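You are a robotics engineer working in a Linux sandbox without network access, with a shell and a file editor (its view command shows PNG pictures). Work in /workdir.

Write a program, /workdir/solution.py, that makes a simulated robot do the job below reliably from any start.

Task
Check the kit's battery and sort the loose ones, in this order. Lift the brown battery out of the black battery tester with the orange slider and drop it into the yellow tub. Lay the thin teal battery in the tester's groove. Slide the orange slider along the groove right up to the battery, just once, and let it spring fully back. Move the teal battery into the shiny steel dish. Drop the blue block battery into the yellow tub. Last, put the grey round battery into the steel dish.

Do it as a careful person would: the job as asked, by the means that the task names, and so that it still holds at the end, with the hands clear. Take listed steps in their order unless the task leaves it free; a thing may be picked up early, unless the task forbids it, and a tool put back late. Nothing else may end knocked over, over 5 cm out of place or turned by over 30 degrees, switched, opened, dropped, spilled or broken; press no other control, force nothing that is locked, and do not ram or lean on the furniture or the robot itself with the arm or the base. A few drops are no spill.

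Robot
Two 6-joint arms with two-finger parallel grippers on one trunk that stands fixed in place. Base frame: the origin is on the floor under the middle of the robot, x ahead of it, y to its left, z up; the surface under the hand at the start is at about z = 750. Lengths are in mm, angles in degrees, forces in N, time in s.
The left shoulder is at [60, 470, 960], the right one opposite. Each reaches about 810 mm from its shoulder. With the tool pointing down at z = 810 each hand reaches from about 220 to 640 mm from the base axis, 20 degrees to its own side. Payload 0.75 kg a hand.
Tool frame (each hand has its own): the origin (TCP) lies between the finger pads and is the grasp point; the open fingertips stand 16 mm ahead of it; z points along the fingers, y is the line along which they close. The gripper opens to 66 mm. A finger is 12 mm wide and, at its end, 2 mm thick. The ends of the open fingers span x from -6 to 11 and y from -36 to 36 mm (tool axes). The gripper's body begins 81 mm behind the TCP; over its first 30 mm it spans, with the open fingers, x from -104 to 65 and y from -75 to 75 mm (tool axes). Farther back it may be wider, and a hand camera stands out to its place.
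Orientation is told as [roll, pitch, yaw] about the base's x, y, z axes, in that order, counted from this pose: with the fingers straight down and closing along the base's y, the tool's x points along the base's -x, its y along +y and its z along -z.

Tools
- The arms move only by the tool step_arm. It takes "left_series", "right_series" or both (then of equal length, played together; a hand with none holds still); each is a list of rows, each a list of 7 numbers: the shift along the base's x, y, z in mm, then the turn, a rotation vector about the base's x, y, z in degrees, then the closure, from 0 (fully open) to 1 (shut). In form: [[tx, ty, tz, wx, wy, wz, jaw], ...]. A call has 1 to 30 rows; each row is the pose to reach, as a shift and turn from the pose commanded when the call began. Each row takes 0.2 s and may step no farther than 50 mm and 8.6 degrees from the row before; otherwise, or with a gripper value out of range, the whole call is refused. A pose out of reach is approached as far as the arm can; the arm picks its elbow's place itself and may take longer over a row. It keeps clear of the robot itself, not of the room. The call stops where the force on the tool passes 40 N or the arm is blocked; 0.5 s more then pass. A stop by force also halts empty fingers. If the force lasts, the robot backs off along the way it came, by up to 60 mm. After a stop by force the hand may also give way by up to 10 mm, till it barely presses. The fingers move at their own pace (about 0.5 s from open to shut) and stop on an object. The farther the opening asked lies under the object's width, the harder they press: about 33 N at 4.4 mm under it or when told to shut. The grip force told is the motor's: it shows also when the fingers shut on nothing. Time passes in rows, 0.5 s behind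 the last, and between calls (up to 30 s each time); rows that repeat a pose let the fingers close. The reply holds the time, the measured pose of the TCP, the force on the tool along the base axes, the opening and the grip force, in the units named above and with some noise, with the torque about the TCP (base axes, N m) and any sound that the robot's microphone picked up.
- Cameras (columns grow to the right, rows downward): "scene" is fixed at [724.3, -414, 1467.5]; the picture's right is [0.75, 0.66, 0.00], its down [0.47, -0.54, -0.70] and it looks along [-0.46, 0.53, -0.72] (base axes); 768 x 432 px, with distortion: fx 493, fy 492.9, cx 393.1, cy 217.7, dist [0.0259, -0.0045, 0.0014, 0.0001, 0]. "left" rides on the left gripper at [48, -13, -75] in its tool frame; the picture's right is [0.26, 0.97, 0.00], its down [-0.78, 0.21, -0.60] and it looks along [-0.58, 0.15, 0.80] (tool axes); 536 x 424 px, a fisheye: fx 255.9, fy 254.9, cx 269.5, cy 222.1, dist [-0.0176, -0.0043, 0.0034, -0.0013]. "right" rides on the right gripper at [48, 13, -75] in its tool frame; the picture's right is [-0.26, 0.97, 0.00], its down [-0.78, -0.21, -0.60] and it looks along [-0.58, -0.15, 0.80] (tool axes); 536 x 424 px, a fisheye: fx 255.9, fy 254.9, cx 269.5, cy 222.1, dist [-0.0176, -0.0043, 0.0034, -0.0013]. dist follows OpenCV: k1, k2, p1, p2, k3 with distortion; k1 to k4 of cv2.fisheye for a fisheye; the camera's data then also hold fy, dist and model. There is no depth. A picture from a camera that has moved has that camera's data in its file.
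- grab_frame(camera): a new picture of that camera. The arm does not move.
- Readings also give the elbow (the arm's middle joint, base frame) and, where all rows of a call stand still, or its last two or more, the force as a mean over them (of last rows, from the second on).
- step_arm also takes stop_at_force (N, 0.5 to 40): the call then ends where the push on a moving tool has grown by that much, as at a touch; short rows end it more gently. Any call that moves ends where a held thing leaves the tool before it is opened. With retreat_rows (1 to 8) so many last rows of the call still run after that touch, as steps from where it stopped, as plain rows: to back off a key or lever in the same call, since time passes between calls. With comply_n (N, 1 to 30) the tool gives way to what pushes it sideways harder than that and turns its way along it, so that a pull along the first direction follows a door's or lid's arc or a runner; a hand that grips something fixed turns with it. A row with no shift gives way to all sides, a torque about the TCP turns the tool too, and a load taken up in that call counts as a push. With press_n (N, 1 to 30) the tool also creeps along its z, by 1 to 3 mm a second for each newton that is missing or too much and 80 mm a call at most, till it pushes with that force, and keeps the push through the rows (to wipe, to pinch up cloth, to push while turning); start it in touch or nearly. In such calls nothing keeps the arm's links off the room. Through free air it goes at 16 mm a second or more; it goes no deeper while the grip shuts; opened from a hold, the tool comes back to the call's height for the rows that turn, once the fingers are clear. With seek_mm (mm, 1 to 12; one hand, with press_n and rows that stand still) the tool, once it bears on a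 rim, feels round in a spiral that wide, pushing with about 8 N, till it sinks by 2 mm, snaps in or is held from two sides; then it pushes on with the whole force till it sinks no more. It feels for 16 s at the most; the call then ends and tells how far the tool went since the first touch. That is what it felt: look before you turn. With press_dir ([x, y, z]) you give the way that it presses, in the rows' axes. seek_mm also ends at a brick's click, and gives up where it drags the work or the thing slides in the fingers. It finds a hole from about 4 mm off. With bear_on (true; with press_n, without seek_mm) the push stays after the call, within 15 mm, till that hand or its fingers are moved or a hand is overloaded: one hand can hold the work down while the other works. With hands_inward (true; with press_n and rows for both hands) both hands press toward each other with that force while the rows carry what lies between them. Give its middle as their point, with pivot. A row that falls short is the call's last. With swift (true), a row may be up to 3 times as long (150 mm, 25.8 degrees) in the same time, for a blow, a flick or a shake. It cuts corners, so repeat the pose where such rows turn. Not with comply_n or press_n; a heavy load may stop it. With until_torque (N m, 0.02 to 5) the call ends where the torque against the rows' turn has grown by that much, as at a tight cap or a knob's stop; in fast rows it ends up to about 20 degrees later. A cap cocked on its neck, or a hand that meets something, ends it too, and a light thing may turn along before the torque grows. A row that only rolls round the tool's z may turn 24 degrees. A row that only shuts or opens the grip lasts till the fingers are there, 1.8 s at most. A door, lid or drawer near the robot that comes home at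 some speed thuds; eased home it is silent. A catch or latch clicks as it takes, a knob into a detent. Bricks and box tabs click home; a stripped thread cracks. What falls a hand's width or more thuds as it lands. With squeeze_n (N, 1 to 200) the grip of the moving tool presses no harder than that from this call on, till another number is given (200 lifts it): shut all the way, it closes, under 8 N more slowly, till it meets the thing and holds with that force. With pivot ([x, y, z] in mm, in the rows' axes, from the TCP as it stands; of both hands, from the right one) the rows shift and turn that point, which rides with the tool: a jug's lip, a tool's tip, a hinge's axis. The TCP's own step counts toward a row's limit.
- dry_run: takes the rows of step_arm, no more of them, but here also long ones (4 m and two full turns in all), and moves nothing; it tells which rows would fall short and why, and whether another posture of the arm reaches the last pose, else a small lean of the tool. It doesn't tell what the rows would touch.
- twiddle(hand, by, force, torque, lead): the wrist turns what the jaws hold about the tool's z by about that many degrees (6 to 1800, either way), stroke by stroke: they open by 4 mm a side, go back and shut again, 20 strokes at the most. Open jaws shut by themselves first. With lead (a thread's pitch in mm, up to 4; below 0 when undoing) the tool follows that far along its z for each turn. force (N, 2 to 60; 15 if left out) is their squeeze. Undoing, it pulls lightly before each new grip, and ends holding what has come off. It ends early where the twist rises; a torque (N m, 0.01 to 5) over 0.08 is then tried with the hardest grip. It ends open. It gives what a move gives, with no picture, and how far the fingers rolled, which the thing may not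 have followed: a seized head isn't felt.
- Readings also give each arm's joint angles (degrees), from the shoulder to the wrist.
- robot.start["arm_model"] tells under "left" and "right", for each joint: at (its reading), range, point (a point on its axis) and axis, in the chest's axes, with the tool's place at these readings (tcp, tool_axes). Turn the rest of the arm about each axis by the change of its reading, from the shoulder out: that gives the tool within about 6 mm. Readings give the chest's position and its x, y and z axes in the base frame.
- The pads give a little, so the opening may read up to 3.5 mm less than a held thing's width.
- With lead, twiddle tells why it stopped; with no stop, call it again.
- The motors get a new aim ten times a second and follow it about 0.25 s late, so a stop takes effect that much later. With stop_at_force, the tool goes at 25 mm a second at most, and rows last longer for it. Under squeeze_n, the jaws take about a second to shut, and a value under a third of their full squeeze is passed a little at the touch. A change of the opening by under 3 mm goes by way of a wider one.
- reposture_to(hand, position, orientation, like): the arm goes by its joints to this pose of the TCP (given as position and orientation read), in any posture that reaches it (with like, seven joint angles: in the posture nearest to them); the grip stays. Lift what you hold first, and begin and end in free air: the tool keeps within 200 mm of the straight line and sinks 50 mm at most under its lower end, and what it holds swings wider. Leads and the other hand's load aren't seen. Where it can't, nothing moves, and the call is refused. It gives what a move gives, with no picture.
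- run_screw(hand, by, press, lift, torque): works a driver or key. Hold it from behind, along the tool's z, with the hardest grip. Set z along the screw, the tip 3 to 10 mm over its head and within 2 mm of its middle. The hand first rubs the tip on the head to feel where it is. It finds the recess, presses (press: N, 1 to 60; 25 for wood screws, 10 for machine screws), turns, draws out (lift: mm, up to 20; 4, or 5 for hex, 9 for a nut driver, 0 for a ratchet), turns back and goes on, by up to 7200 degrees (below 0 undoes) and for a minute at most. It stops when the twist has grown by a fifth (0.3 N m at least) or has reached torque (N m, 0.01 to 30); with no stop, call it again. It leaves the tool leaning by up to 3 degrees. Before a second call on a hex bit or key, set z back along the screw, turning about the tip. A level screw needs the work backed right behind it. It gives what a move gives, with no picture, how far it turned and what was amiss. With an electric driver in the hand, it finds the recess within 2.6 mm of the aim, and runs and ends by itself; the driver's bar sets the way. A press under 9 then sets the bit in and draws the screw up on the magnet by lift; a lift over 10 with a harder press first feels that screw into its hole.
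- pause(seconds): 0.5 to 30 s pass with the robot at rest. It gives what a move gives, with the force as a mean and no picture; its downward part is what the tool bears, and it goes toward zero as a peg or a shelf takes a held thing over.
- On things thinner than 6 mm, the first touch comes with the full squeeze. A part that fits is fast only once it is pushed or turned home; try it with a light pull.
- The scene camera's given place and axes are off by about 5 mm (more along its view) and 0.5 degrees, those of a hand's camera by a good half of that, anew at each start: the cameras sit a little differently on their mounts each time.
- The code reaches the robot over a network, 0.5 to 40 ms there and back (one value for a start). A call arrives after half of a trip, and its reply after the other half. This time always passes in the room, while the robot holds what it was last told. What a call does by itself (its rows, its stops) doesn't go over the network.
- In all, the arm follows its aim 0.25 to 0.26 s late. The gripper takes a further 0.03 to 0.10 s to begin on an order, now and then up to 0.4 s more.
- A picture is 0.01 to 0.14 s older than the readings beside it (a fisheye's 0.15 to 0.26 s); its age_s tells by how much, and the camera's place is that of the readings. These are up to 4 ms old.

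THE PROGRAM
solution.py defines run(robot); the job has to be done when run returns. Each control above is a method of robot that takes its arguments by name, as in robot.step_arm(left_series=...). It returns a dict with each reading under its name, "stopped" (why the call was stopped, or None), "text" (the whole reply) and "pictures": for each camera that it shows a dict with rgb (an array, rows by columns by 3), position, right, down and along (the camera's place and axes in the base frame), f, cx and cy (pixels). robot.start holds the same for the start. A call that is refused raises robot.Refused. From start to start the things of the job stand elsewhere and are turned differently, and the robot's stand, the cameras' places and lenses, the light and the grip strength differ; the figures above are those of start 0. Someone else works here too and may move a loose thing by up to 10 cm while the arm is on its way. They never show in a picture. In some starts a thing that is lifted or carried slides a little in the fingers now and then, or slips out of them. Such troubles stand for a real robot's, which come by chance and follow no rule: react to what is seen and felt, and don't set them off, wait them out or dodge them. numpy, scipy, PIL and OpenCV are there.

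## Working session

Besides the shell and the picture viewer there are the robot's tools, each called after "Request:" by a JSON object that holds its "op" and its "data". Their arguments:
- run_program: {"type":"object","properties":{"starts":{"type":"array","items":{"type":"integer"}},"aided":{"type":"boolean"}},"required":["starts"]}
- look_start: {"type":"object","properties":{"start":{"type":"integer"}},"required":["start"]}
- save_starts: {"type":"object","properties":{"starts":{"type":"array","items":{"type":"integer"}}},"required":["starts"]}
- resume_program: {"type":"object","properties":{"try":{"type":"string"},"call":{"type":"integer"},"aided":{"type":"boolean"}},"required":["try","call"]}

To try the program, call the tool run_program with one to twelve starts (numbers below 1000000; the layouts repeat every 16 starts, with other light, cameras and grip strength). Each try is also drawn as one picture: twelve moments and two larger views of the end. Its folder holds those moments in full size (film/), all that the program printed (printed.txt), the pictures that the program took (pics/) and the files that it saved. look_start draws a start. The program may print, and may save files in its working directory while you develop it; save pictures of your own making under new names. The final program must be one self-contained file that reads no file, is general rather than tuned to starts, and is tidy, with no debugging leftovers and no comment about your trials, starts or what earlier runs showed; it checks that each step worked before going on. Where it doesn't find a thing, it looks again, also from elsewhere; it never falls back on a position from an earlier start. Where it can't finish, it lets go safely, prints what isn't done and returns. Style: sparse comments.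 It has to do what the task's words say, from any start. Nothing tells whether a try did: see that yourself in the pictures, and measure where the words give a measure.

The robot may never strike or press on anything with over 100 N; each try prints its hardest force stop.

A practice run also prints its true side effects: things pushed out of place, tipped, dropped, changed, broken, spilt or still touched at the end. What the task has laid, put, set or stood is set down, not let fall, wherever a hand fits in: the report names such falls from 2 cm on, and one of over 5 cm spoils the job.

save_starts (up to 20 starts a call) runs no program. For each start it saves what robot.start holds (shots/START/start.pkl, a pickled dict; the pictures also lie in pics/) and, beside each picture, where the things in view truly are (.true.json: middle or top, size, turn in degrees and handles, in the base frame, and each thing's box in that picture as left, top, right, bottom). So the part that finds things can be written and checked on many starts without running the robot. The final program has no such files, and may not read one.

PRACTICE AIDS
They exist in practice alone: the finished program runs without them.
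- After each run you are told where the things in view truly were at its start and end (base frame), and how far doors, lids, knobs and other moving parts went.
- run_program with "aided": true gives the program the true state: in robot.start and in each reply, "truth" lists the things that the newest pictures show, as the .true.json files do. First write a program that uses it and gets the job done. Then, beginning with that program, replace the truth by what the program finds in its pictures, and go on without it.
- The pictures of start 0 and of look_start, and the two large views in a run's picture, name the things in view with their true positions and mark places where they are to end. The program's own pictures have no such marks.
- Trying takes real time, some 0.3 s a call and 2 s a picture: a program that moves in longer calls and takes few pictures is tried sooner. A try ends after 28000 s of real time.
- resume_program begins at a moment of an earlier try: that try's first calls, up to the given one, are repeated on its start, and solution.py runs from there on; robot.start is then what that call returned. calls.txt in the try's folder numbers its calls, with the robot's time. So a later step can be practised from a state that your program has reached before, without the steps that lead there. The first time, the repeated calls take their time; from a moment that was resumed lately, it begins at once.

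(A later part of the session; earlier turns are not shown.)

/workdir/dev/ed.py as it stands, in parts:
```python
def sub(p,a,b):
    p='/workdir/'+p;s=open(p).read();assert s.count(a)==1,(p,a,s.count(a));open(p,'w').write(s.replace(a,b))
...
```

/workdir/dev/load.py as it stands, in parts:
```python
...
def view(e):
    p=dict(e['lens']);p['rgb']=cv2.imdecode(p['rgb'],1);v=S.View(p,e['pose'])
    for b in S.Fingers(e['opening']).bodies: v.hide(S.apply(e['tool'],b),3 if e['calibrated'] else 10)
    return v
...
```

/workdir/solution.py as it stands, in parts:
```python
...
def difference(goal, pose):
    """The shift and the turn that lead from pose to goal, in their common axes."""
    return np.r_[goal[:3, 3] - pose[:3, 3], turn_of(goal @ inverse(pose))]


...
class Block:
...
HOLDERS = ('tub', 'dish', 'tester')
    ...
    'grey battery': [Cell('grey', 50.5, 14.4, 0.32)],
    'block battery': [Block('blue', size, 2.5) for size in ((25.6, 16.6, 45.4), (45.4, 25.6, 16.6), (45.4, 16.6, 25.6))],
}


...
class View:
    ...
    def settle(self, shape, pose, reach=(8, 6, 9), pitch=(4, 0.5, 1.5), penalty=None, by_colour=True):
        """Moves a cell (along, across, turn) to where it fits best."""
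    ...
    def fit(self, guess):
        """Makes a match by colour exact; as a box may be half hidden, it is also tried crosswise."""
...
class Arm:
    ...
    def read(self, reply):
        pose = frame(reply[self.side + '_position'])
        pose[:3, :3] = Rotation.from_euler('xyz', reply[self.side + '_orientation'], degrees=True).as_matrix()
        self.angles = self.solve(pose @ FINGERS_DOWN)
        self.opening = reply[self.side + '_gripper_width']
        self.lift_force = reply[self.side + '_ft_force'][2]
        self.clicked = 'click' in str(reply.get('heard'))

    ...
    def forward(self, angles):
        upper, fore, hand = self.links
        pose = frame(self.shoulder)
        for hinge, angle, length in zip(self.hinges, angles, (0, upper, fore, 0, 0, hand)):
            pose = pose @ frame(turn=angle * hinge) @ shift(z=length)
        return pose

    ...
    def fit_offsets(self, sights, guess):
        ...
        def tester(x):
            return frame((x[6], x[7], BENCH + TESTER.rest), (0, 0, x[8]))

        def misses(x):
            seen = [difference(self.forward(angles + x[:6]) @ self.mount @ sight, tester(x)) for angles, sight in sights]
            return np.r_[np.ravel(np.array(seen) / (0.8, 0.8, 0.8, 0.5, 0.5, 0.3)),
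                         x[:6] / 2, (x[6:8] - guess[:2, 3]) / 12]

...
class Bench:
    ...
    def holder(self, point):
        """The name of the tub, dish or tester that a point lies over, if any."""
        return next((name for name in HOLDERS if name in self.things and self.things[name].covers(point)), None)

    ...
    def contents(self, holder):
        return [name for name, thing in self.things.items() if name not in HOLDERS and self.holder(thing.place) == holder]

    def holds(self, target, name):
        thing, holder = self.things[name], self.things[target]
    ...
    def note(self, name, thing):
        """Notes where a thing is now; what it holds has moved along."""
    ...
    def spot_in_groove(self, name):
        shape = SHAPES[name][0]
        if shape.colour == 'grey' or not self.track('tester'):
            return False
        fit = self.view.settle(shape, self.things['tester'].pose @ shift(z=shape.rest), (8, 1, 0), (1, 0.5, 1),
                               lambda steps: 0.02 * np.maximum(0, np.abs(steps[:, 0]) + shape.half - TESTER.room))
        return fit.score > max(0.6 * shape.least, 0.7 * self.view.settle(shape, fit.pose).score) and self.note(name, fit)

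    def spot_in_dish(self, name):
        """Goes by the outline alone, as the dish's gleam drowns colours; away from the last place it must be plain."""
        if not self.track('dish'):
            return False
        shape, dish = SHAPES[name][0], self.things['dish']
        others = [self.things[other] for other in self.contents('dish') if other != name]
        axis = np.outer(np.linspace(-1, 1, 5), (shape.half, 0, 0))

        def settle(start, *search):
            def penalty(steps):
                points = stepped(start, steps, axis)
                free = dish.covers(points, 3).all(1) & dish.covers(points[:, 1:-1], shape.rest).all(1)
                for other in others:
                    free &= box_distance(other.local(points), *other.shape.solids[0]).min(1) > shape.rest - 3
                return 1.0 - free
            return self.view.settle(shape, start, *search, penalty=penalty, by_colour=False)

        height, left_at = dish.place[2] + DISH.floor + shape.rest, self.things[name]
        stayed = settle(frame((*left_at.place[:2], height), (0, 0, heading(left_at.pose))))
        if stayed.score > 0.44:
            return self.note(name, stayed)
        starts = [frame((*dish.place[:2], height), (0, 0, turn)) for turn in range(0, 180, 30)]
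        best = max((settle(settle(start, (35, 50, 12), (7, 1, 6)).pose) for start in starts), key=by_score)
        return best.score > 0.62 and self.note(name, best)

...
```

```bash
cd /workdir; cat src/f_job.py
```

```text
# --------------------------------------------------------------------- job

class Job(Bench):
    def __init__(self, robot):
        super().__init__([Arm(robot, side) for side in ('left', 'right')])
        self.robot, self.arm = robot, self.arms[0]

    def park(self, arm):
        rest = arm.stance(arm.shoulder + (240, 0, 70))
        if arm.distance_to(rest) > 40:
            arm.travel(rest, 30)

    def use(self, arm):
        for other in self.arms:
            if other is not arm:
                self.park(other)
        self.arm = arm

    def look_from(self, pose):
        self.arm.travel(pose)
        if not self.arm.load:
            self.arm.grip(Fingers.widest)
        self.view = self.arm.look()

    def look_at(self, point, *how):
        vantage = self.arm.vantage(point, *how)
        if vantage is not None:
            self.look_from(vantage)
        return vantage is not None

    def hints(self, name, picture):
        view, tried = View(picture, camera_pose(picture)), []
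        hints = [hint for shape in SHAPES[name] for hint in view.candidates(shape, np.mean(WORK_AREA, 1), 490)
                 if self.plausible(name, hint)]
        for hint in sorted(hints, key=by_score, reverse=True):
            if len(tried) < 3 and hint.score > 0.12 and all(gap(hint.pose, pose) > 70 for pose in tried):
                tried.append(hint.pose)
                yield hint.place

    def likely_places(self, name):
        """Where the thing was, then what the fixed camera suggests, then all over the bench."""
        if name in self.things:
            yield self.things[name].place
        else:
            yield from itertools.islice(self.hints(name, self.robot.start['pictures']['scene']), 1)
        for arm in self.arms:
            self.park(arm)
        yield from self.hints(name, self.robot.grab_frame(camera='scene')['pictures']['scene'])
        for y, x in itertools.product((70, -70, 210, -210, 350, -350, 470), (420, 560, 280)):
            yield np.array([x, y, BENCH])

    def search(self, name, arm=None):
        """Looks from place to place till the thing is seen, and once more if part of it is hidden."""
        for place in self.likely_places(name):
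            self.use(arm or min(self.arms, key=lambda other: np.linalg.norm(place - other.shoulder)
                                - 150 * (other is self.arm)))
            for again in (False, True):
                if not (self.look_at(place, 110, 10 * again) and self.spot(name, place, 130)):
                    break
                if again or self.view.shows(self.things[name]) > 0.9:
                    return True
                place = self.things[name].place
        return False

    def find(self, name, arm=None):
        if not self.search(name, arm):
            raise Trouble(f'the {name} cannot be found')

    def calibrate(self, arm):
        """Learns the camera's mount from the fingers, and the joints' offsets from views of the tester."""
        for _ in range(3):
            self.find('tester', arm)
            known, sights, mounts = self.things['tester'].pose, [], []
            for lean, side, turn in ((30, 0, 0), (5, -15, -35), (5, 15, 35), (0, 0, 0)):
                if not self.look_at(self.things['tester'].place, 90, lean, side, turn):
                    continue
                mounts.append(arm.sight_fingers(self.view))
                if self.spot('tester', self.things['tester'].place, 60):
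                    fit = self.view.refine(TESTER, self.things['tester'].pose, (10, 10, 12, 5, 5, 6), (9, 6, 4, 2, 2))
                    if fit.score > 0.8:
                        sights.append((arm.angles, inverse(self.view.pose) @ fit.pose))
            places = [mount[:3, 3] for score, mount in mounts if score > 0.8]
            if places and len(sights) >= 3:
                arm.mount[:3, 3] = np.median(places, 0)
                self.things['tester'].pose = arm.fit_offsets(sights, known)
                if arm.calibrated:
                    return
        raise Trouble(f'the {arm.side} hand cannot be calibrated')

    def hover(self, name, plan):
        """Brings a hand over the pose that the plan gives, till a fresh look bears the plan out."""
        arm, pose = plan()
        for _ in range(4):
            self.use(arm)
            self.look_from(arm.high_above(pose))
            if name in SHAPES and not self.update(name):
                self.find(name)
            for other, thing in list(self.things.items()):
                if other != name and gap(thing.pose, pose) < 110 and self.view.shows(thing) > 0.6:
                    self.update(other)
            planned_arm, planned_pose = arm, pose
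            arm, pose = plan()
            if arm is planned_arm and distance(pose, planned_pose) < 35:
                break
        self.use(arm)
        arm.travel(arm.high_above(pose))
        return pose

    def close_in(self, name, pose):
        """Sinks to just above a pose that goes with a thing, and corrects it by a last look."""
        arm = self.arm

        def held():
            return arm.load.pose if arm.load else np.eye(4)

        relative = inverse(self.things[name].pose) @ pose @ held()
        for _ in range(3):
            arm.aim(arm.above(pose, 55))
            arm.aim(arm.above(pose, 32), 8)
            self.view = arm.look()
            if not self.track(name):
                break
            pose = self.things[name].pose @ relative @ inverse(held())
            if gap(pose, arm.pose) < (10 if name == 'tub' else 4):
                return pose
        self.failed.append(pose)
        arm.rise()
        return None

    def plan_pick(self, name, goals):
        """The arm and grasp that also serve for putting the thing down."""
        thing = self.things[name]
        for by_ends in (False, True):
            options = [(cost + 1.5 * (arm is not self.arm), (arm, pose)) for arm in self.arms
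                       for cost, pose in self.grasps(arm, name, by_ends)]
            _, plan = cheapest(options, lambda plan: self.plan_put(plan[0], name, in_hand(plan[1], thing), goals)[0])
            if plan is not None:
                return plan
        raise Trouble(f'no hand can take the {name}')

    def pick(self, name, goals):
        pose = self.hover(name, lambda: self.plan_pick(name, goals))
        arm, load = self.arm, in_hand(pose, self.things[name])
        in_groove, tall = self.holds('tester', name), load.shape.rest > 10
        arm.grip(approach_gap(load, in_groove))
        pose = self.close_in(name, pose)
        if pose is None:
            return False
        if tall:
            arm.aim(pose, 6)
        landed = arm.distance_to(pose) < 8 if tall else arm.touch_down(pose) < 5
        if landed:
            arm.grip(0)
        if landed and -4 < arm.opening - load.width < 2.5:
            arm.load = in_hand(pose, self.things.pop(name))
        else:
            self.failed.append(pose)
            arm.grip(release_gap(load, in_groove))
        arm.rise()
        return arm.load is not None

    def put(self, name, goals):
        """Takes the load to the best of the goals and lets go there."""
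        arm = self.arm

        def plan():
            _, pose = self.set_down(arm, name, arm.load, goal)
            if pose is None:
                raise Trouble(f'there is no room for the {name}')
            return arm, pose

        for _ in range(5):
            self.view = arm.look()
            goal = self.plan_put(arm, name, arm.load, goals)[1] or 'bench'
            pose = self.hover(goal, plan)
            if goal in HOLDERS:
                pose = self.close_in(goal, pose)
            if pose is None:
                continue
            if goal == 'tub':
                arm.aim(pose, 8)
                arrived = arm.distance_to(pose) < 14
            else:
                # A load that has slid to the fingertips touches down early.
                arrived = arm.touch_down(pose) < (7 if goal == 'tester' else 12)
            if arrived:
                break
            self.failed.append(pose)
            arm.rise()
        else:
            raise Trouble(f'the {name} cannot be set down')
        load, arm.load = arm.load, None
        self.things[name] = Thing(load.shape, level(arm.pose @ load.pose))
        arm.grip(release_gap(load, goal == 'tester'))

    def has_arrived(self, name, target, slipped):
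        """Looks where a thing that has left the hand has come to rest; the tub's walls may hide it."""
        self.arm.rise()
        self.look_from(self.arm.pose)
        left_at = self.things[name]
        if gap(left_at.pose, self.things[target].pose) < 110 and not self.update(target):
            self.find(target)
        let_into_tub = target == 'tub' and not slipped and self.things['tub'].covers(left_at.place, 12)
        if self.spot(name, left_at.place, 130) or not let_into_tub and self.search(name):
            return self.holds(target, name)
        if target != 'tub' or gap(left_at.pose, self.things['tub'].pose) > 100:
            raise Trouble(f'the {name} cannot be found')
        del self.things[name]
        return True

    def survey(self, name):
        """Looks straight at a thing that has fallen, and at what it may have shoved."""
        self.find(name)
        for holder in HOLDERS:
            if gap(self.things[holder].pose, self.things[name].pose) < 130 and not self.update(holder):
                self.find(holder)

    def bring(self, name, target):
        """Takes a thing to its target; where one hand does not reach both ends, by way of the bench."""
        if name not in self.things:
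            self.find(name)
        detour = 6
        for _ in range(10):
            goals, slipped = [(0, target), (detour, 'relay')], False
            try:
                if not self.pick(name, goals):
                    continue
                self.put(name, goals)
                detour += 10
            except Slipped:
                slipped = True
                self.things[name] = Thing(SHAPES[name][0], frame(np.r_[self.arm.pose[:2, 3], BENCH]))
            if self.has_arrived(name, target, slipped):
                return
            if slipped:
                self.survey(name)
        raise Trouble(f'the {name} does not get to the {target}')

    def prepare(self):
        for arm in self.arms:
            self.calibrate(arm)
        brown = SHAPES['brown battery'][0]
        self.things['brown battery'] = Thing(brown, self.things['tester'].pose @ shift(z=brown.rest))
        for name in ('tub', 'dish', 'block battery'):
            self.find(name)

    def plan_push(self):
        """The arm, and the pose in which its fingers take the slider by its sides."""
        knob, options = self.things['tester'].pose @ shift(*TESTER.knob.mean(0)), []
        for arm, turn, lean in itertools.product(self.arms, (0, 180), range(-20, 21, 10)):
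            poses = [knob @ shift(x=x) @ spin(y=lean) @ spin(z=turn) @ FINGERS_DOWN @ shift(*-Fingers.tip)
                     for x in (0, 25)]
            options.append((max(map(arm.effort, poses)) + 1.5 * (arm is not self.arm), (arm, poses[0])))
        _, plan = cheapest(options, lambda plan: self.hand_crowding(plan[1], 30, BENCH, 'tester'))
        if plan is None:
            raise Trouble('no hand can take the slider')
        return plan

    def take_slider(self):
        for _ in range(4):
            pose = self.hover('tester', self.plan_push)
            self.arm.grip(30)
            pose = self.close_in('tester', pose)
            if pose is not None:
                self.arm.aim(self.arm.above(pose, 14), 6)
                self.arm.aim(pose, 4)
                if self.arm.distance_to(pose) < 5:
                    self.arm.grip(0)
                    if 12 < self.arm.opening < 18:
                        return
                    self.arm.grip(30)
                self.arm.rise()
        raise Trouble('the slider cannot be taken')

    def hand_on_tester(self):
        """How far along the groove the hand stands."""
        self.view = self.arm.look()
        self.track('tester')
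        return self.things['tester'].local(self.arm.pose[:3, 3])[0]

    def slider_offset(self):
        """How far the slider stands from its rest."""
        rest = self.things['tester'].pose @ shift(*TESTER.knob.mean(0))
        guess = self.view.match(KNOB, rest[:3, 3], 14, [heading(rest)])
        return (inverse(rest) @ guess.pose)[0, 3]

    def push_slider(self):
        """One stroke, bearing down so that the loose tester stays put; then the spring takes over."""
        self.take_slider()
        arm, way = self.arm, self.things['tester'].pose[:3, 0]
        start, travel, clicked, down = self.hand_on_tester(), 0.0, False, 0.0
        for newtons in (14, 4, 4):
            down += arm.give(newtons)
            arm.push(-arm.give(newtons) * UP)
            arm.push((TESTER.travel + 10 - travel) * way)
            clicked |= arm.clicked
            travel = self.hand_on_tester() - start
            # Once the slider has clicked and come back, more would be a second push.
            if travel > TESTER.travel - 1.5 or clicked and travel < TESTER.click:
                break
        arm.push(down * UP, opening=30)
        arm.rise()
        self.look_from(arm.pose)
        if not clicked and travel < TESTER.click:
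            raise Trouble('the slider does not reach the battery')
        if not self.update('tester'):
            self.find('tester')
        if self.slider_offset() > 4:
            raise Trouble('the slider has not sprung back')

    def withdraw(self):
        """Sets down what a hand may still hold, and takes both hands away."""
        for arm in sorted(self.arms, key=lambda arm: arm.load is None):
            with suppress(Trouble, Slipped, self.robot.Refused):
                if arm.load:
                    self.use(arm)
                    self.put(next(name for name in SHAPES if arm.load.shape in SHAPES[name]), [(0, 'bench')])
            with suppress(Trouble, Slipped, self.robot.Refused):
                self.park(arm)


def run(robot):
    job = Job(robot)
    steps = [
        ('find the tester, the tub and the dish', job.prepare),
        ('drop the brown battery into the tub', lambda: job.bring('brown battery', 'tub')),
        ('lay the teal battery in the groove', lambda: job.bring('teal battery', 'tester')),
        ('push the slider up to the battery', job.push_slider),
        ('move the teal battery into the dish', lambda: job.bring('teal battery', 'dish')),
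        ('drop the block battery into the tub', lambda: job.bring('block battery', 'tub')),
        ('put the grey battery into the dish', lambda: job.bring('grey battery', 'dish')),
    ]
    try:
        while steps:
            steps[0][1]()
            steps.pop(0)
    except (Trouble, robot.Refused) as reason:
        print(f'Stopped: {reason}. Not done: ' + '; '.join(text for text, _ in steps) + '.')
    job.withdraw()
```

```bash
cd /workdir; cat dev/build.sh; cat dev/ed.py; python3 -m pyflakes --version 2>&1 | head -1; python3 -m pylint --version 2>&1 | head -1; cp solution.py /tmp/solution_harness_backup.py; dev/build.sh final; python3 - <<'E'
import ast,re,collections
s=open('solution.py').read()
t=ast.parse(s)
names=collections.Counter(re.findall(r'[A-Za-z_]\w*',s))
for n in ast.walk(t):
    if isinstance(n,(ast.FunctionDef,ast.ClassDef)) and names[n.name]<2: print('def once',n.name)
    if isinstance(n,ast.Name) and isinstance(n.ctx,ast.Store) and names[n.id]<2: print('name once',n.id,n.lineno)
    if isinstance(n,ast.Attribute) and isinstance(n.ctx,ast.Store) and names[n.attr]<2: print('attr once',n.attr,n.lineno)
    if isinstance(n,ast.alias) and names[(n.asname or n.name)]<2: print('import',n.name)
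# unused locals
for f in ast.walk(t):
    if isinstance(f,ast.FunctionDef):
        st={n.id for n in ast.walk(f) if isinstance(n,ast.Name) and isinstance(n.ctx,ast.Store)}|{a.arg for a in f.args.args}
        ld={n.id for n in ast.walk(f) if isinstance(n,ast.Name) and isinstance(n.ctx,ast.Load)}
        u=st-ld-{'_','self'}
        if u: print(f.name,u)
for i,l in enumerate(s.splitlines(),1):
    if len(l)>120: print('long',i,len(l))
print(len(s.splitlines()))
E
grep -n "truth\|open(\|print(" solution.py
```

```text
#!/bin/sh
cd /workdir
cat src/*.py > solution.py
[ "$1" = final ] || cat dev/harness.py >> solution.py
python3 -c "import ast;ast.parse(open('solution.py').read())" && wc -l solution.py
def sub(p,a,b):
    p='/workdir/'+p;s=open(p).read();assert s.count(a)==1,(p,a,s.count(a));open(p,'w').write(s.replace(a,b))
def between(p,a,b,new):
    p='/workdir/'+p;s=open(p).read();i=s.index(a);j=s.index(b,i) if b else len(s);open(p,'w').write(s[:i]+new+s[j:])
A,B,C,D,E,F,H='src/a_geometry.py','src/b_shapes.py','src/c_vision.py','src/d_arm.py','src/e_bench.py','src/f_job.py','dev/harness.py'
python3.13: No module named pyflakes
python3.13: No module named pylint
1474 solution.py
def once run
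edges {'eye'}
long 327 121
long 880 121
long 931 122
long 986 121
1474
1473:        print(f'Stopped: {reason}. Not done: ' + '; '.join(text for text, _ in steps) + '.')
```

```bash
cd /workdir; for n in 327 880 931 986; do sed -n ${n}p solution.py; done
cat > /tmp/e.py <<'E'
from ed import *
sub(B,"""    'block battery': [Block('blue', size, 2.5) for size in ((25.6, 16.6, 45.4), (45.4, 25.6, 16.6), (45.4, 16.6, 25.6))],
""","""    'block battery': [Block('blue', size, 2.5)
                      for size in ((25.6, 16.6, 45.4), (45.4, 25.6, 16.6), (45.4, 16.6, 25.6))],
""")
sub(D,"""            seen = [difference(self.forward(angles + x[:6]) @ self.mount @ sight, tester(x)) for angles, sight in sights]
""","""            seen = [difference(self.forward(angles + x[:6]) @ self.mount @ sight, tester(x))
                    for angles, sight in sights]
""")
sub(E,"""        return [name for name, thing in self.things.items() if name not in HOLDERS and self.holder(thing.place) == holder]
""","""        return [name for name, thing in self.things.items()
                if name not in HOLDERS and self.holder(thing.place) == holder]
""")
sub(E,"""        return fit.score > max(0.6 * shape.least, 0.7 * self.view.settle(shape, fit.pose).score) and self.note(name, fit)
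""","""        unbound = self.view.settle(shape, fit.pose)
        return fit.score > max(0.6 * shape.least, 0.7 * unbound.score) and self.note(name, fit)
""")
sub(E,'''        """Goes by the outline alone, as the dish's gleam drowns colours; away from the last place it must be plain."""
''','''        """Goes by the outline alone, as the dish's gleam drowns colours."""
''')
sub(F,"""    except (Trouble, robot.Refused) as reason:
        print(f'Stopped: {reason}. Not done: ' + '; '.join(text for text, _ in steps) + '.')
""","""    except Exception as reason:
        print(f'Stopped: {reason}. Not done: ' + '; '.join(text for text, _ in steps) + '.')
""")
E
cd dev; PYTHONPATH=. python3 /tmp/e.py; cd ..; dev/build.sh final; awk 'length>120' solution.py | wc -l; cp solution.py dev/final_v1.py
```

```text
    'block battery': [Block('blue', size, 2.5) for size in ((25.6, 16.6, 45.4), (45.4, 25.6, 16.6), (45.4, 16.6, 25.6))],
            seen = [difference(self.forward(angles + x[:6]) @ self.mount @ sight, tester(x)) for angles, sight in sights]
        return [name for name, thing in self.things.items() if name not in HOLDERS and self.holder(thing.place) == holder]
        return fit.score > max(0.6 * shape.least, 0.7 * self.view.settle(shape, fit.pose).score) and self.note(name, fit)
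1478 solution.py
0
```

Request:
{"op": "run_program", "data": {"starts": [100,101,102,103,104,105,106,107]}}

```text
start 100: the program ran to its end; ended at 363 s after 201 calls; force stops 0; side effects: none; picture: runs/028_start100/film.png
truly, at the start (base frame, mm): double-a battery middle [420.0, 11.0, 771.0], turned -90.0 degrees; spent battery tub middle [395.0, -180.0, 785.0], turned -90.0 degrees; triple-a battery middle [599.0, 74.0, 755.0], turned -90.0 degrees; tester groove top [420.0, 11.0, 764.0], turned -90.0 degrees; tester slider middle [420.0, -22.0, 773.0], slid to -0.0 (shut 0.0, open 14.0); steel parts dish middle [517.0, -61.0, 758.0], turned 81.0 degrees; block battery middle [350.0, 93.0, 774.0], turned -9.0 degrees; rechargeable battery middle [410.0, 202.0, 757.0], turned -105.0 degrees; double-a battery middle [375.0, -180.0, 760.0], turned -82.0 degrees; triple-a battery middle [398.0, -183.0, 758.0], turned -99.0 degrees; triple-a battery middle [418.0, -174.0, 758.0], turned -86.0 degrees; battery tester middle [410.0, 10.0, 764.0], turned -90.0 degrees; drilled plywood offcut middle [515.0, -262.0, 754.0], turned -8.0 degrees; red holder lead middle [526.0, 136.0, 751.0]; test jig middle [645.0, -195.0, 764.0], turned -94.0 degrees; sprung jaw middle [651.0, -224.0, 767.0], slid to -0.0 (shut 0.0, open 3.0)
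truly, at the end (base frame, mm): double-a battery middle [384.0, -190.0, 760.0], turned -70.0 degrees; spent battery tub middle [396.0, -180.0, 785.0], turned -90.0 degrees; triple-a battery middle [524.0, -77.0, 757.0], turned -129.0 degrees; tester groove top [431.0, 14.0, 764.0], turned -90.0 degrees; tester slider middle [431.0, -20.0, 773.0], slid to -0.0 (shut 0.0, open 14.0); steel parts dish middle [515.0, -59.0, 758.0], turned 81.0 degrees; block battery middle [408.0, -170.0, 773.0], turned -1.0 degrees; rechargeable battery middle [511.0, -50.0, 759.0], turned -129.0 degrees; microfibre cloth middle [342.0, -582.0, 753.0], its own corners [[239.0, -475.0, 753.0], [233.0, -679.0, 753.0], [439.0, -686.0, 753.0], [445.0, -481.0, 754.0]], 100% lying open; sponge middle [530.0, -510.0, 766.0]; double-a battery middle [360.0, -182.0, 760.0], turned -90.0 degrees; drilled plywood offcut middle [515.0, -262.0, 754.0], turned -8.0 degrees
truly, parts that move: tester slider slides from 0 (shut) to 14 (open) mm: -0 at the start, -0 to 12.7 on the way, -0 at the end; sprung jaw slides from 0 (shut) to 3 (open) mm: -0 at the start, -0 to -0 on the way, -0 at the end; connector lever seven turns from 0 (shut) to 16 (open) degrees: -0 at the start, -0 to -0 on the way, -0 at the end; connector lever five turns from 0 (shut) to 16 (open) degrees: -0 at the start, -0 to -0 on the way, -0 at the end; holder second spring slides from 0 (shut) to 9 (open) mm: -0 at the start, -0 to -0 on the way, -0 at the end; connector lever eight turns from 0 (shut) to 16 (open) degrees: -0 at the start, -0 to -0 on the way, -0 at the end; connector lever six turns from 0 (shut) to 16 (open) degrees: -0 at the start, -0 to -0 on the way, -0 at the end; connector lever three turns from 0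 (shut) to 16 (open) degrees: -0 at the start, -0 to -0 on the way, -0 at the end

start 101: the program ran to its end; ended at 361 s after 205 calls; force stops 0; side effects: none; picture: runs/028_start101/film.png
truly, at the start (base frame, mm): double-a battery middle [370.0, 61.0, 771.0], turned -90.0 degrees; spent battery tub middle [345.0, -130.0, 785.0], turned -90.0 degrees; triple-a battery middle [549.0, 124.0, 755.0], turned -90.0 degrees; tester groove top [370.0, 61.0, 764.0], turned -90.0 degrees; tester slider middle [370.0, 28.0, 773.0], slid to -0.0 (shut 0.0, open 14.0); steel parts dish middle [475.0, -81.0, 758.0], turned 24.0 degrees; block battery middle [307.0, 145.0, 774.0], turned -27.0 degrees; rechargeable battery middle [357.0, 194.0, 757.0], turned 170.0 degrees; battery tester middle [360.0, 60.0, 764.0], turned -90.0 degrees; double-a battery middle [325.0, -130.0, 760.0], turned -82.0 degrees; red holder lead middle [476.0, 186.0, 751.0]; triple-a battery middle [348.0, -133.0, 758.0], turned -99.0 degrees; triple-a battery middle [368.0, -124.0, 758.0], turned -86.0 degrees; black holder lead middle [505.0, 164.0, 751.0]; holder second spring middle [538.0, 190.0, 758.0], slid to -0.0 (shut 0.0, open 9.0); large pulley middle [515.0, 256.0, 751.0], turned -103.0 degrees
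truly, at the end (base frame, mm): double-a battery middle [328.0, -120.0, 760.0], turned -79.0 degrees; spent battery tub middle [345.0, -130.0, 785.0], turned -90.0 degrees; triple-a battery middle [499.0, -80.0, 757.0], turned -96.0 degrees; tester groove top [377.0, 62.0, 764.0], turned -90.0 degrees; tester slider middle [377.0, 29.0, 773.0], slid to -0.0 (shut 0.0, open 14.0); steel parts dish middle [477.0, -80.0, 758.0], turned 24.0 degrees; block battery middle [344.0, -112.0, 766.0], turned 112.0 degrees; rechargeable battery middle [456.0, -86.0, 759.0], turned 83.0 degrees; microfibre cloth middle [292.0, -532.0, 753.0], its own corners [[189.0, -425.0, 753.0], [183.0, -629.0, 753.0], [389.0, -636.0, 753.0], [395.0, -431.0, 754.0]], 100% lying open; sponge middle [480.0, -460.0, 766.0]; black motor lead middle [501.0, 285.0, 751.0]; hand dynamo middle [460.0, 720.0, 773.0], turned -95.0 degrees; black panel lead middle [586.0, 405.0, 751.0]; drilled plywood offcut middle [465.0, -212.0, 754.0], turned -8.0 degrees; large pulley middle [515.0, 256.0, 751.0], turned -103.0 degrees; round motor middle [546.0, 284.0, 756.0], turned -90.0 degrees
truly, parts that move: tester slider slides from 0 (shut) to 14 (open) mm: -0 at the start, -0 to 12.7 on the way, -0 at the end; holder second spring slides from 0 (shut) to 9 (open) mm: -0 at the start, -0 to -0 on the way, -0 at the end; connector lever seven turns from 0 (shut) to 16 (open) degrees: -0 at the start, -0 to -0 on the way, -0 at the end; connector lever five turns from 0 (shut) to 16 (open) degrees: -0 at the start, -0 to -0 on the way, -0 at the end; connector lever eight turns from 0 (shut) to 16 (open) degrees: -0 at the start, -0 to -0 on the way, -0 at the end; round motor shaft turns from 0 (shut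) to 360 (open) degrees: -0 at the start, -0 to -0 on the way, -0 at the end; sprung jaw slides from 0 (shut) to 3 (open) mm: -0 at the start, -0 to -0 on the way, -0 at the end; dynamo crank turns from 0 (shut) to 360 (open) degrees: 0 at the start, 0 to 0 on the way, 0 at the end

start 102: the program ran to its end; ended at 330 s after 190 calls; force stops 0; side effects: none; picture: runs/028_start102/film.png
truly, at the start (base frame, mm): double-a battery middle [370.0, 61.0, 771.0], turned -90.0 degrees; spent battery tub middle [345.0, -130.0, 785.0], turned -90.0 degrees; triple-a battery middle [549.0, 124.0, 755.0], turned -90.0 degrees; tester groove top [370.0, 61.0, 764.0], turned -90.0 degrees; tester slider middle [370.0, 28.0, 773.0], slid to -0.0 (shut 0.0, open 14.0); steel parts dish middle [470.0, -17.0, 758.0], turned -8.0 degrees; block battery middle [299.0, 151.0, 774.0], turned -64.0 degrees; rechargeable battery middle [370.0, 206.0, 757.0], turned -127.0 degrees; red holder lead middle [476.0, 186.0, 751.0]; battery tester middle [360.0, 60.0, 764.0], turned -90.0 degrees; black holder lead middle [505.0, 164.0, 751.0]; large pulley middle [515.0, 256.0, 751.0], turned -103.0 degrees; black motor lead middle [501.0, 285.0, 751.0]; drive belt middle [520.0, 256.0, 751.0]; red motor lead middle [501.0, 291.0, 751.0]; battery holder middle [556.0, 195.0, 757.0], turned -98.0 degrees
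truly, at the end (base frame, mm): double-a battery middle [325.0, -119.0, 760.0], turned -90.0 degrees; spent battery tub middle [345.0, -130.0, 785.0], turned -90.0 degrees; triple-a battery middle [454.0, -7.0, 757.0], turned -99.0 degrees; tester groove top [372.0, 59.0, 764.0], turned -87.0 degrees; tester slider middle [374.0, 25.0, 773.0], slid to -0.0 (shut 0.0, open 14.0); steel parts dish middle [470.0, -18.0, 758.0], turned -8.0 degrees; block battery middle [362.0, -138.0, 772.0], turned -87.0 degrees; rechargeable battery middle [492.0, -23.0, 759.0], turned -98.0 degrees; microfibre cloth middle [292.0, -532.0, 753.0], its own corners [[189.0, -425.0, 753.0], [183.0, -629.0, 753.0], [389.0, -636.0, 753.0], [395.0, -431.0, 754.0]], 100% lying open; sponge middle [480.0, -460.0, 766.0]; dynamo crank middle [457.0, 687.0, 818.0], turned to 0.0 degrees (shut 0.0, open 360.0); propeller middle [589.0, 571.0, 810.0], turned -82.0 degrees; red motor lead middle [501.0, 291.0, 751.0]; black motor lead middle [501.0, 285.0, 751.0]; hand dynamo middle [460.0, 720.0, 773.0], turned -95.0 degrees; fan switch middle [613.0, 477.0, 776.0], turned to -14.0 degrees (shut -14.0, open 14.0)
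truly, parts that move: tester slider slides from 0 (shut) to 14 (open) mm: -0 at the start, -0 to 12.7 on the way, -0 at the end; connector lever eight turns from 0 (shut) to 16 (open) degrees: -0 at the start, -0 to -0 on the way, -0 at the end; connector lever seven turns from 0 (shut) to 16 (open) degrees: -0 at the start, -0 to -0 on the way, -0 at the end; connector lever five turns from 0 (shut) to 16 (open) degrees: -0 at the start, -0 to -0 on the way, -0 at the end; holder second spring slides from 0 (shut) to 9 (open) mm: -0 at the start, -0 to -0 on the way, -0 at the end; dynamo crank turns from 0 (shut) to 360 (open) degrees: 0 at the start, 0 to 0 on the way, 0 at the end; fan switch turns from -14 (shut) to 14 (open) degrees: -14 at the start, -14 to -14 on the way, -14 at the end; sprung jaw slides from 0 (shut) to 3 (open) mm: -0 at the start, -0 to -0 on the way, -0 at the end

start 103: the program ran to its end; ended at 376 s after 204 calls; force stops 0; side effects: none; picture: runs/028_start103/film.png
truly, at the start (base frame, mm): double-a battery middle [370.0, 61.0, 771.0], turned -90.0 degrees; spent battery tub middle [345.0, -130.0, 785.0], turned -90.0 degrees; triple-a battery middle [549.0, 124.0, 755.0], turned -90.0 degrees; tester groove top [370.0, 61.0, 764.0], turned -90.0 degrees; tester slider middle [370.0, 28.0, 773.0], slid to -0.0 (shut 0.0, open 14.0); steel parts dish middle [472.0, -113.0, 758.0], turned 114.0 degrees; block battery middle [293.0, 166.0, 774.0], turned 169.0 degrees; rechargeable battery middle [350.0, 233.0, 757.0], turned 10.0 degrees; double-a battery middle [325.0, -130.0, 760.0], turned -82.0 degrees; triple-a battery middle [348.0, -133.0, 758.0], turned -99.0 degrees; triple-a battery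 middle [368.0, -124.0, 758.0], turned -86.0 degrees; drilled plywood offcut middle [465.0, -212.0, 754.0], turned -8.0 degrees; battery tester middle [360.0, 60.0, 764.0], turned -90.0 degrees; red holder lead middle [476.0, 186.0, 751.0]; black holder lead middle [505.0, 164.0, 751.0]; black motor lead middle [501.0, 285.0, 751.0]
truly, at the end (base frame, mm): double-a battery middle [325.0, -123.0, 760.0], turned -91.0 degrees; spent battery tub middle [345.0, -130.0, 785.0], turned -90.0 degrees; triple-a battery middle [490.0, -124.0, 757.0], turned -124.0 degrees; tester groove top [377.0, 63.0, 764.0], turned -90.0 degrees; tester slider middle [377.0, 29.0, 773.0], slid to -0.0 (shut 0.0, open 14.0); steel parts dish middle [474.0, -112.0, 758.0], turned 114.0 degrees; block battery middle [355.0, -148.0, 773.0], turned 176.0 degrees; rechargeable battery middle [461.0, -96.0, 759.0], turned -96.0 degrees; microfibre cloth middle [292.0, -532.0, 753.0], its own corners [[189.0, -425.0, 753.0], [183.0, -629.0, 753.0], [389.0, -636.0, 753.0], [395.0, -431.0, 754.0]], 100% lying open; sponge middle [480.0, -460.0, 766.0]; dynamo crank middle [457.0, 687.0, 818.0], turned to 0.0 degrees (shut 0.0, open 360.0); propeller middle [589.0, 571.0, 810.0], turned -82.0 degrees; black motor lead middle [501.0, 285.0, 751.0]; hand dynamo middle [460.0, 720.0, 773.0], turned -95.0 degrees; fan switch middle [613.0, 477.0, 776.0], turned to -14.0 degrees (shut -14.0, open 14.0); black panel lead middle [586.0, 405.0, 751.0]
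truly, parts that move: tester slider slides from 0 (shut) to 14 (open) mm: -0 at the start, -0 to 12.7 on the way, -0 at the end; connector lever seven turns from 0 (shut) to 16 (open) degrees: -0 at the start, -0 to -0 on the way, -0 at the end; connector lever eight turns from 0 (shut) to 16 (open) degrees: -0 at the start, -0 to -0 on the way, -0 at the end; connector lever five turns from 0 (shut) to 16 (open) degrees: -0 at the start, -0 to -0 on the way, -0 at the end; holder second spring slides from 0 (shut) to 9 (open) mm: -0 at the start, -0 to -0 on the way, -0 at the end; dynamo crank turns from 0 (shut) to 360 (open) degrees: 0 at the start, 0 to 0 on the way, 0 at the end; fan switch turns from -14 (shut) to 14 (open) degrees: -14 at the start, -14 to -14 on the way, -14 at the end; sprung jaw slides from 0 (shut) to 3 (open) mm: -0 at the start, -0 to -0 on the way, -0 at the end

start 104: the program ran to its end; ended at 348 s after 199 calls; force stops 0; side effects: none; picture: runs/028_start104/film.png
truly, at the start (base frame, mm): double-a battery middle [420.0, 111.0, 771.0], turned -90.0 degrees; spent battery tub middle [395.0, -80.0, 785.0], turned -90.0 degrees; triple-a battery middle [599.0, 174.0, 755.0], turned -90.0 degrees; tester groove top [420.0, 111.0, 764.0], turned -90.0 degrees; tester slider middle [420.0, 78.0, 773.0], slid to -0.0 (shut 0.0, open 14.0); steel parts dish middle [587.0, 49.0, 758.0], turned -153.0 degrees; block battery middle [307.0, 224.0, 774.0], turned 73.0 degrees; rechargeable battery middle [406.0, 366.0, 757.0], turned 12.0 degrees; double-a battery middle [375.0, -80.0, 760.0], turned -82.0 degrees; triple-a battery middle [398.0, -83.0, 758.0], turned -99.0 degrees; triple-a battery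 middle [418.0, -74.0, 758.0], turned -86.0 degrees; drilled plywood offcut middle [515.0, -162.0, 754.0], turned -8.0 degrees; battery tester middle [410.0, 110.0, 764.0], turned -90.0 degrees; test jig middle [645.0, -95.0, 764.0], turned -94.0 degrees; sprung jaw middle [651.0, -124.0, 767.0], slid to -0.0 (shut 0.0, open 3.0); red holder lead middle [526.0, 236.0, 751.0]
truly, at the end (base frame, mm): double-a battery middle [379.0, -76.0, 760.0], turned -90.0 degrees; spent battery tub middle [395.0, -80.0, 785.0], turned -90.0 degrees; triple-a battery middle [566.0, 47.0, 757.0], turned -61.0 degrees; tester groove top [430.0, 105.0, 764.0], turned -95.0 degrees; tester slider middle [428.0, 72.0, 773.0], slid to -0.0 (shut 0.0, open 14.0); steel parts dish middle [587.0, 48.0, 758.0], turned -152.0 degrees; block battery middle [392.0, -77.0, 771.0], turned 79.0 degrees; rechargeable battery middle [608.0, 56.0, 759.0], turned -62.0 degrees; microfibre cloth middle [342.0, -482.0, 753.0], its own corners [[239.0, -375.0, 753.0], [233.0, -579.0, 753.0], [439.0, -586.0, 753.0], [445.0, -381.0, 754.0]], 100% lying open; sponge middle [530.0, -410.0, 766.0]; dynamo crank middle [507.0, 737.0, 818.0], turned to 0.0 degrees (shut 0.0, open 360.0); large pulley middle [565.0, 306.0, 751.0], turned -103.0 degrees; drive belt middle [570.0, 306.0, 751.0]; round motor middle [596.0, 334.0, 756.0], turned -90.0 degrees; propeller middle [639.0, 621.0, 810.0], turned -82.0 degrees; red holder lead middle [526.0, 236.0, 751.0]
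truly, parts that move: tester slider slides from 0 (shut) to 14 (open) mm: -0 at the start, -0 to 12.7 on the way, -0 at the end; sprung jaw slides from 0 (shut) to 3 (open) mm: -0 at the start, -0 to -0 on the way, -0 at the end; connector lever seven turns from 0 (shut) to 16 (open) degrees: -0 at the start, -0 to -0 on the way, -0 at the end; connector lever five turns from 0 (shut) to 16 (open) degrees: -0 at the start, -0 to -0 on the way, -0 at the end; holder second spring slides from 0 (shut) to 9 (open) mm: -0 at the start, -0 to -0 on the way, -0 at the end; dynamo crank turns from 0 (shut) to 360 (open) degrees: 0 at the start, 0 to 0 on the way, 0 at the end; connector lever eight turns from 0 (shut) to 16 (open) degrees: -0 at the start, -0 to -0 on the way, -0 at the end; connector lever six turns from 0 (shut) to 16 (open) degrees: -0 at the start, -0 to -0 on the way, -0 at the end

start 105: the program ran to its end; ended at 314 s after 179 calls; force stops 0; side effects: none; picture: runs/028_start105/film.png
truly, at the start (base frame, mm): double-a battery middle [370.0, 61.0, 771.0], turned -90.0 degrees; spent battery tub middle [345.0, -130.0, 785.0], turned -90.0 degrees; triple-a battery middle [549.0, 124.0, 755.0], turned -90.0 degrees; tester groove top [370.0, 61.0, 764.0], turned -90.0 degrees; tester slider middle [370.0, 28.0, 773.0], slid to -0.0 (shut 0.0, open 14.0); steel parts dish middle [513.0, 4.0, 758.0], turned -133.0 degrees; block battery middle [262.0, 175.0, 774.0], turned 45.0 degrees; rechargeable battery middle [374.0, 194.0, 757.0], turned -110.0 degrees; double-a battery middle [325.0, -130.0, 760.0], turned -82.0 degrees; triple-a battery middle [368.0, -124.0, 758.0], turned -86.0 degrees; triple-a battery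 middle [348.0, -133.0, 758.0], turned -99.0 degrees; battery tester middle [360.0, 60.0, 764.0], turned -90.0 degrees; drilled plywood offcut middle [465.0, -212.0, 754.0], turned -8.0 degrees; red holder lead middle [476.0, 186.0, 751.0]; test jig middle [595.0, -145.0, 764.0], turned -94.0 degrees; black holder lead middle [505.0, 164.0, 751.0]
truly, at the end (base frame, mm): double-a battery middle [324.0, -117.0, 760.0], turned -87.0 degrees; spent battery tub middle [345.0, -130.0, 785.0], turned -90.0 degrees; triple-a battery middle [520.0, 22.0, 757.0], turned -43.0 degrees; tester groove top [383.0, 61.0, 764.0], turned -91.0 degrees; tester slider middle [382.0, 27.0, 773.0], slid to -0.0 (shut 0.0, open 14.0); steel parts dish middle [517.0, 5.0, 758.0], turned -133.0 degrees; block battery middle [353.0, -132.0, 772.0], turned -176.0 degrees; rechargeable battery middle [504.0, -12.0, 759.0], turned -44.0 degrees; microfibre cloth middle [292.0, -532.0, 753.0], its own corners [[189.0, -425.0, 753.0], [183.0, -629.0, 753.0], [389.0, -636.0, 753.0], [395.0, -431.0, 754.0]], 100% lying open; sponge middle [480.0, -460.0, 766.0]; dynamo crank middle [457.0, 687.0, 818.0], turned to 0.0 degrees (shut 0.0, open 360.0); propeller middle [589.0, 571.0, 810.0], turned -82.0 degrees; red motor lead middle [501.0, 291.0, 751.0]; black motor lead middle [501.0, 285.0, 751.0]; hand dynamo middle [460.0, 720.0, 773.0], turned -95.0 degrees; fan switch middle [613.0, 477.0, 776.0], turned to -14.0 degrees (shut -14.0, open 14.0)
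truly, parts that move: tester slider slides from 0 (shut) to 14 (open) mm: -0 at the start, -0 to 12.7 on the way, -0 at the end; holder second spring slides from 0 (shut) to 9 (open) mm: -0 at the start, -0 to -0 on the way, -0 at the end; connector lever seven turns from 0 (shut) to 16 (open) degrees: -0 at the start, -0 to -0 on the way, -0 at the end; connector lever five turns from 0 (shut) to 16 (open) degrees: -0 at the start, -0 to -0 on the way, -0 at the end; connector lever eight turns from 0 (shut) to 16 (open) degrees: -0 at the start, -0 to -0 on the way, -0 at the end; dynamo crank turns from 0 (shut) to 360 (open) degrees: 0 at the start, 0 to 0 on the way, 0 at the end; fan switch turns from -14 (shut) to 14 (open) degrees: -14 at the start, -14 to -14 on the way, -14 at the end; sprung jaw slides from 0 (shut) to 3 (open) mm: -0 at the start, -0 to -0 on the way, -0 at the end

start 106: the program ran to its end; ended at 341 s after 190 calls; force stops 0; side effects: none; picture: runs/028_start106/film.png
truly, at the start (base frame, mm): double-a battery middle [370.0, 61.0, 771.0], turned -90.0 degrees; spent battery tub middle [345.0, -130.0, 785.0], turned -90.0 degrees; triple-a battery middle [549.0, 124.0, 755.0], turned -90.0 degrees; tester groove top [370.0, 61.0, 764.0], turned -90.0 degrees; tester slider middle [370.0, 28.0, 773.0], slid to -0.0 (shut 0.0, open 14.0); steel parts dish middle [527.0, -1.0, 758.0], turned -91.0 degrees; block battery middle [288.0, 175.0, 774.0], turned -19.0 degrees; rechargeable battery middle [341.0, 313.0, 757.0], turned -169.0 degrees; double-a battery middle [325.0, -130.0, 760.0], turned -82.0 degrees; triple-a battery middle [348.0, -133.0, 758.0], turned -99.0 degrees; triple-a battery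 middle [368.0, -124.0, 758.0], turned -86.0 degrees; battery tester middle [360.0, 60.0, 764.0], turned -90.0 degrees; red holder lead middle [476.0, 186.0, 751.0]; black motor lead middle [501.0, 285.0, 751.0]; red motor lead middle [501.0, 291.0, 751.0]; large pulley middle [515.0, 256.0, 751.0], turned -103.0 degrees
truly, at the end (base frame, mm): double-a battery middle [328.0, -120.0, 760.0], turned -92.0 degrees; spent battery tub middle [345.0, -130.0, 785.0], turned -90.0 degrees; triple-a battery middle [531.0, 17.0, 757.0], turned -30.0 degrees; tester groove top [377.0, 59.0, 764.0], turned -92.0 degrees; tester slider middle [376.0, 25.0, 773.0], slid to -0.0 (shut 0.0, open 14.0); steel parts dish middle [530.0, -2.0, 758.0], turned -91.0 degrees; block battery middle [356.0, -118.0, 772.0], turned 178.0 degrees; rechargeable battery middle [532.0, -27.0, 759.0], turned -32.0 degrees; microfibre cloth middle [292.0, -532.0, 753.0], its own corners [[189.0, -425.0, 753.0], [183.0, -629.0, 753.0], [389.0, -636.0, 753.0], [395.0, -431.0, 754.0]], 100% lying open; sponge middle [480.0, -460.0, 766.0]; dynamo crank middle [457.0, 687.0, 818.0], turned to 0.0 degrees (shut 0.0, open 360.0); propeller middle [589.0, 571.0, 810.0], turned -82.0 degrees; red motor lead middle [501.0, 291.0, 751.0]; black motor lead middle [501.0, 285.0, 751.0]; hand dynamo middle [460.0, 720.0, 773.0], turned -95.0 degrees; fan switch middle [613.0, 477.0, 776.0], turned to -14.0 degrees (shut -14.0, open 14.0)
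truly, parts that move: tester slider slides from 0 (shut) to 14 (open) mm: -0 at the start, -0 to 12.7 on the way, -0 at the end; connector lever seven turns from 0 (shut) to 16 (open) degrees: -0 at the start, -0 to -0 on the way, -0 at the end; connector lever five turns from 0 (shut) to 16 (open) degrees: -0 at the start, -0 to -0 on the way, -0 at the end; holder second spring slides from 0 (shut) to 9 (open) mm: -0 at the start, -0 to -0 on the way, -0 at the end; dynamo crank turns from 0 (shut) to 360 (open) degrees: 0 at the start, 0 to 0 on the way, 0 at the end; fan switch turns from -14 (shut) to 14 (open) degrees: -14 at the start, -14 to -14 on the way, -14 at the end; connector lever eight turns from 0 (shut) to 16 (open) degrees: -0 at the start, -0 to -0 on the way, -0 at the end; sprung jaw slides from 0 (shut) to 3 (open) mm: -0 at the start, -0 to -0 on the way, -0 at the end

start 107: the program ran to its end; ended at 320 s after 182 calls; force stops 0; side effects: none; picture: runs/028_start107/film.png
truly, at the start (base frame, mm): double-a battery middle [370.0, 111.0, 771.0], turned -90.0 degrees; spent battery tub middle [345.0, -80.0, 785.0], turned -90.0 degrees; triple-a battery middle [549.0, 174.0, 755.0], turned -90.0 degrees; tester groove top [370.0, 111.0, 764.0], turned -90.0 degrees; tester slider middle [370.0, 78.0, 773.0], slid to -0.0 (shut 0.0, open 14.0); steel parts dish middle [569.0, 59.0, 758.0], turned 74.0 degrees; block battery middle [307.0, 214.0, 774.0], turned 102.0 degrees; rechargeable battery middle [351.0, 249.0, 757.0], turned 103.0 degrees; double-a battery middle [325.0, -80.0, 760.0], turned -82.0 degrees; triple-a battery middle [368.0, -74.0, 758.0], turned -86.0 degrees; triple-a battery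 middle [348.0, -83.0, 758.0], turned -99.0 degrees; battery tester middle [360.0, 110.0, 764.0], turned -90.0 degrees; drilled plywood offcut middle [465.0, -162.0, 754.0], turned -8.0 degrees; test jig middle [595.0, -95.0, 764.0], turned -94.0 degrees; sprung jaw middle [601.0, -124.0, 767.0], slid to -0.0 (shut 0.0, open 3.0); black test lead middle [655.0, -67.0, 776.0]
truly, at the end (base frame, mm): double-a battery middle [360.0, -70.0, 760.0], turned -90.0 degrees; spent battery tub middle [345.0, -80.0, 785.0], turned -90.0 degrees; triple-a battery middle [567.0, 81.0, 757.0], turned -17.0 degrees; tester groove top [375.0, 106.0, 764.0], turned -90.0 degrees; tester slider middle [375.0, 72.0, 773.0], slid to -0.0 (shut 0.0, open 14.0); steel parts dish middle [572.0, 58.0, 758.0], turned 74.0 degrees; block battery middle [329.0, -75.0, 769.0], turned 85.0 degrees; rechargeable battery middle [567.0, 37.0, 759.0], turned 134.0 degrees; microfibre cloth middle [292.0, -482.0, 753.0], its own corners [[189.0, -375.0, 753.0], [183.0, -579.0, 753.0], [389.0, -586.0, 753.0], [395.0, -381.0, 754.0]], 100% lying open; sponge middle [480.0, -410.0, 766.0]; black holder lead middle [505.0, 214.0, 751.0]
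truly, parts that move: tester slider slides from 0 (shut) to 14 (open) mm: -0 at the start, -0 to 12.7 on the way, -0 at the end; sprung jaw slides from 0 (shut) to 3 (open) mm: -0 at the start, -0 to -0 on the way, -0 at the end; connector lever seven turns from 0 (shut) to 16 (open) degrees: -0 at the start, -0 to -0 on the way, -0 at the end; connector lever five turns from 0 (shut) to 16 (open) degrees: -0 at the start, -0 to -0 on the way, -0 at the end; holder second spring slides from 0 (shut) to 9 (open) mm: -0 at the start, -0 to -0 on the way, -0 at the end; round motor shaft turns from 0 (shut) to 360 (open) degrees: -0 at the start, -0 to -0 on the way, -0 at the end; connector lever three turns from 0 (shut) to 16 (open) degrees: -0 at the start, -0 to -0 on the way, -0 at the end; connector lever eight turns from 0 (shut) to 16 (open) degrees: -0 at the start, -0 to -0 on the way, -0 at the end
```

```bash
cd /workdir; cmp solution.py dev/final_v1.py && echo same; ls runs | tail -9; ls runs/028_start100 | head -20; for d in runs/028*; do echo "$d printed: $(wc -c < $d/printed.txt) $(cat $d/printed.txt | head -3)"; done; head -8 runs/028_start100/calls.txt | cut -c1-250; grep -il "click" runs/028_start100/* 2>/dev/null
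```

```text
same
027_start69
028_start100
028_start101
028_start102
028_start103
028_start104
028_start105
028_start106
028_start107
calls.txt
film
film.png
pics
printed.txt
solution.py
runs/028_start100 printed: 0 
runs/028_start101 printed: 0 
runs/028_start102 printed: 0 
runs/028_start103 printed: 0 
runs/028_start104 printed: 0 
runs/028_start105 printed: 0 
runs/028_start106 printed: 0 
runs/028_start107 printed: 0 
1 4.6 s step_arm
2 7.7 s step_arm
3 7.7 s grab_frame
4 10.7 s step_arm
5 10.8 s grab_frame
6 14.4 s step_arm
7 14.4 s grab_frame
8 19.9 s step_arm
runs/028_start100/solution.py
```

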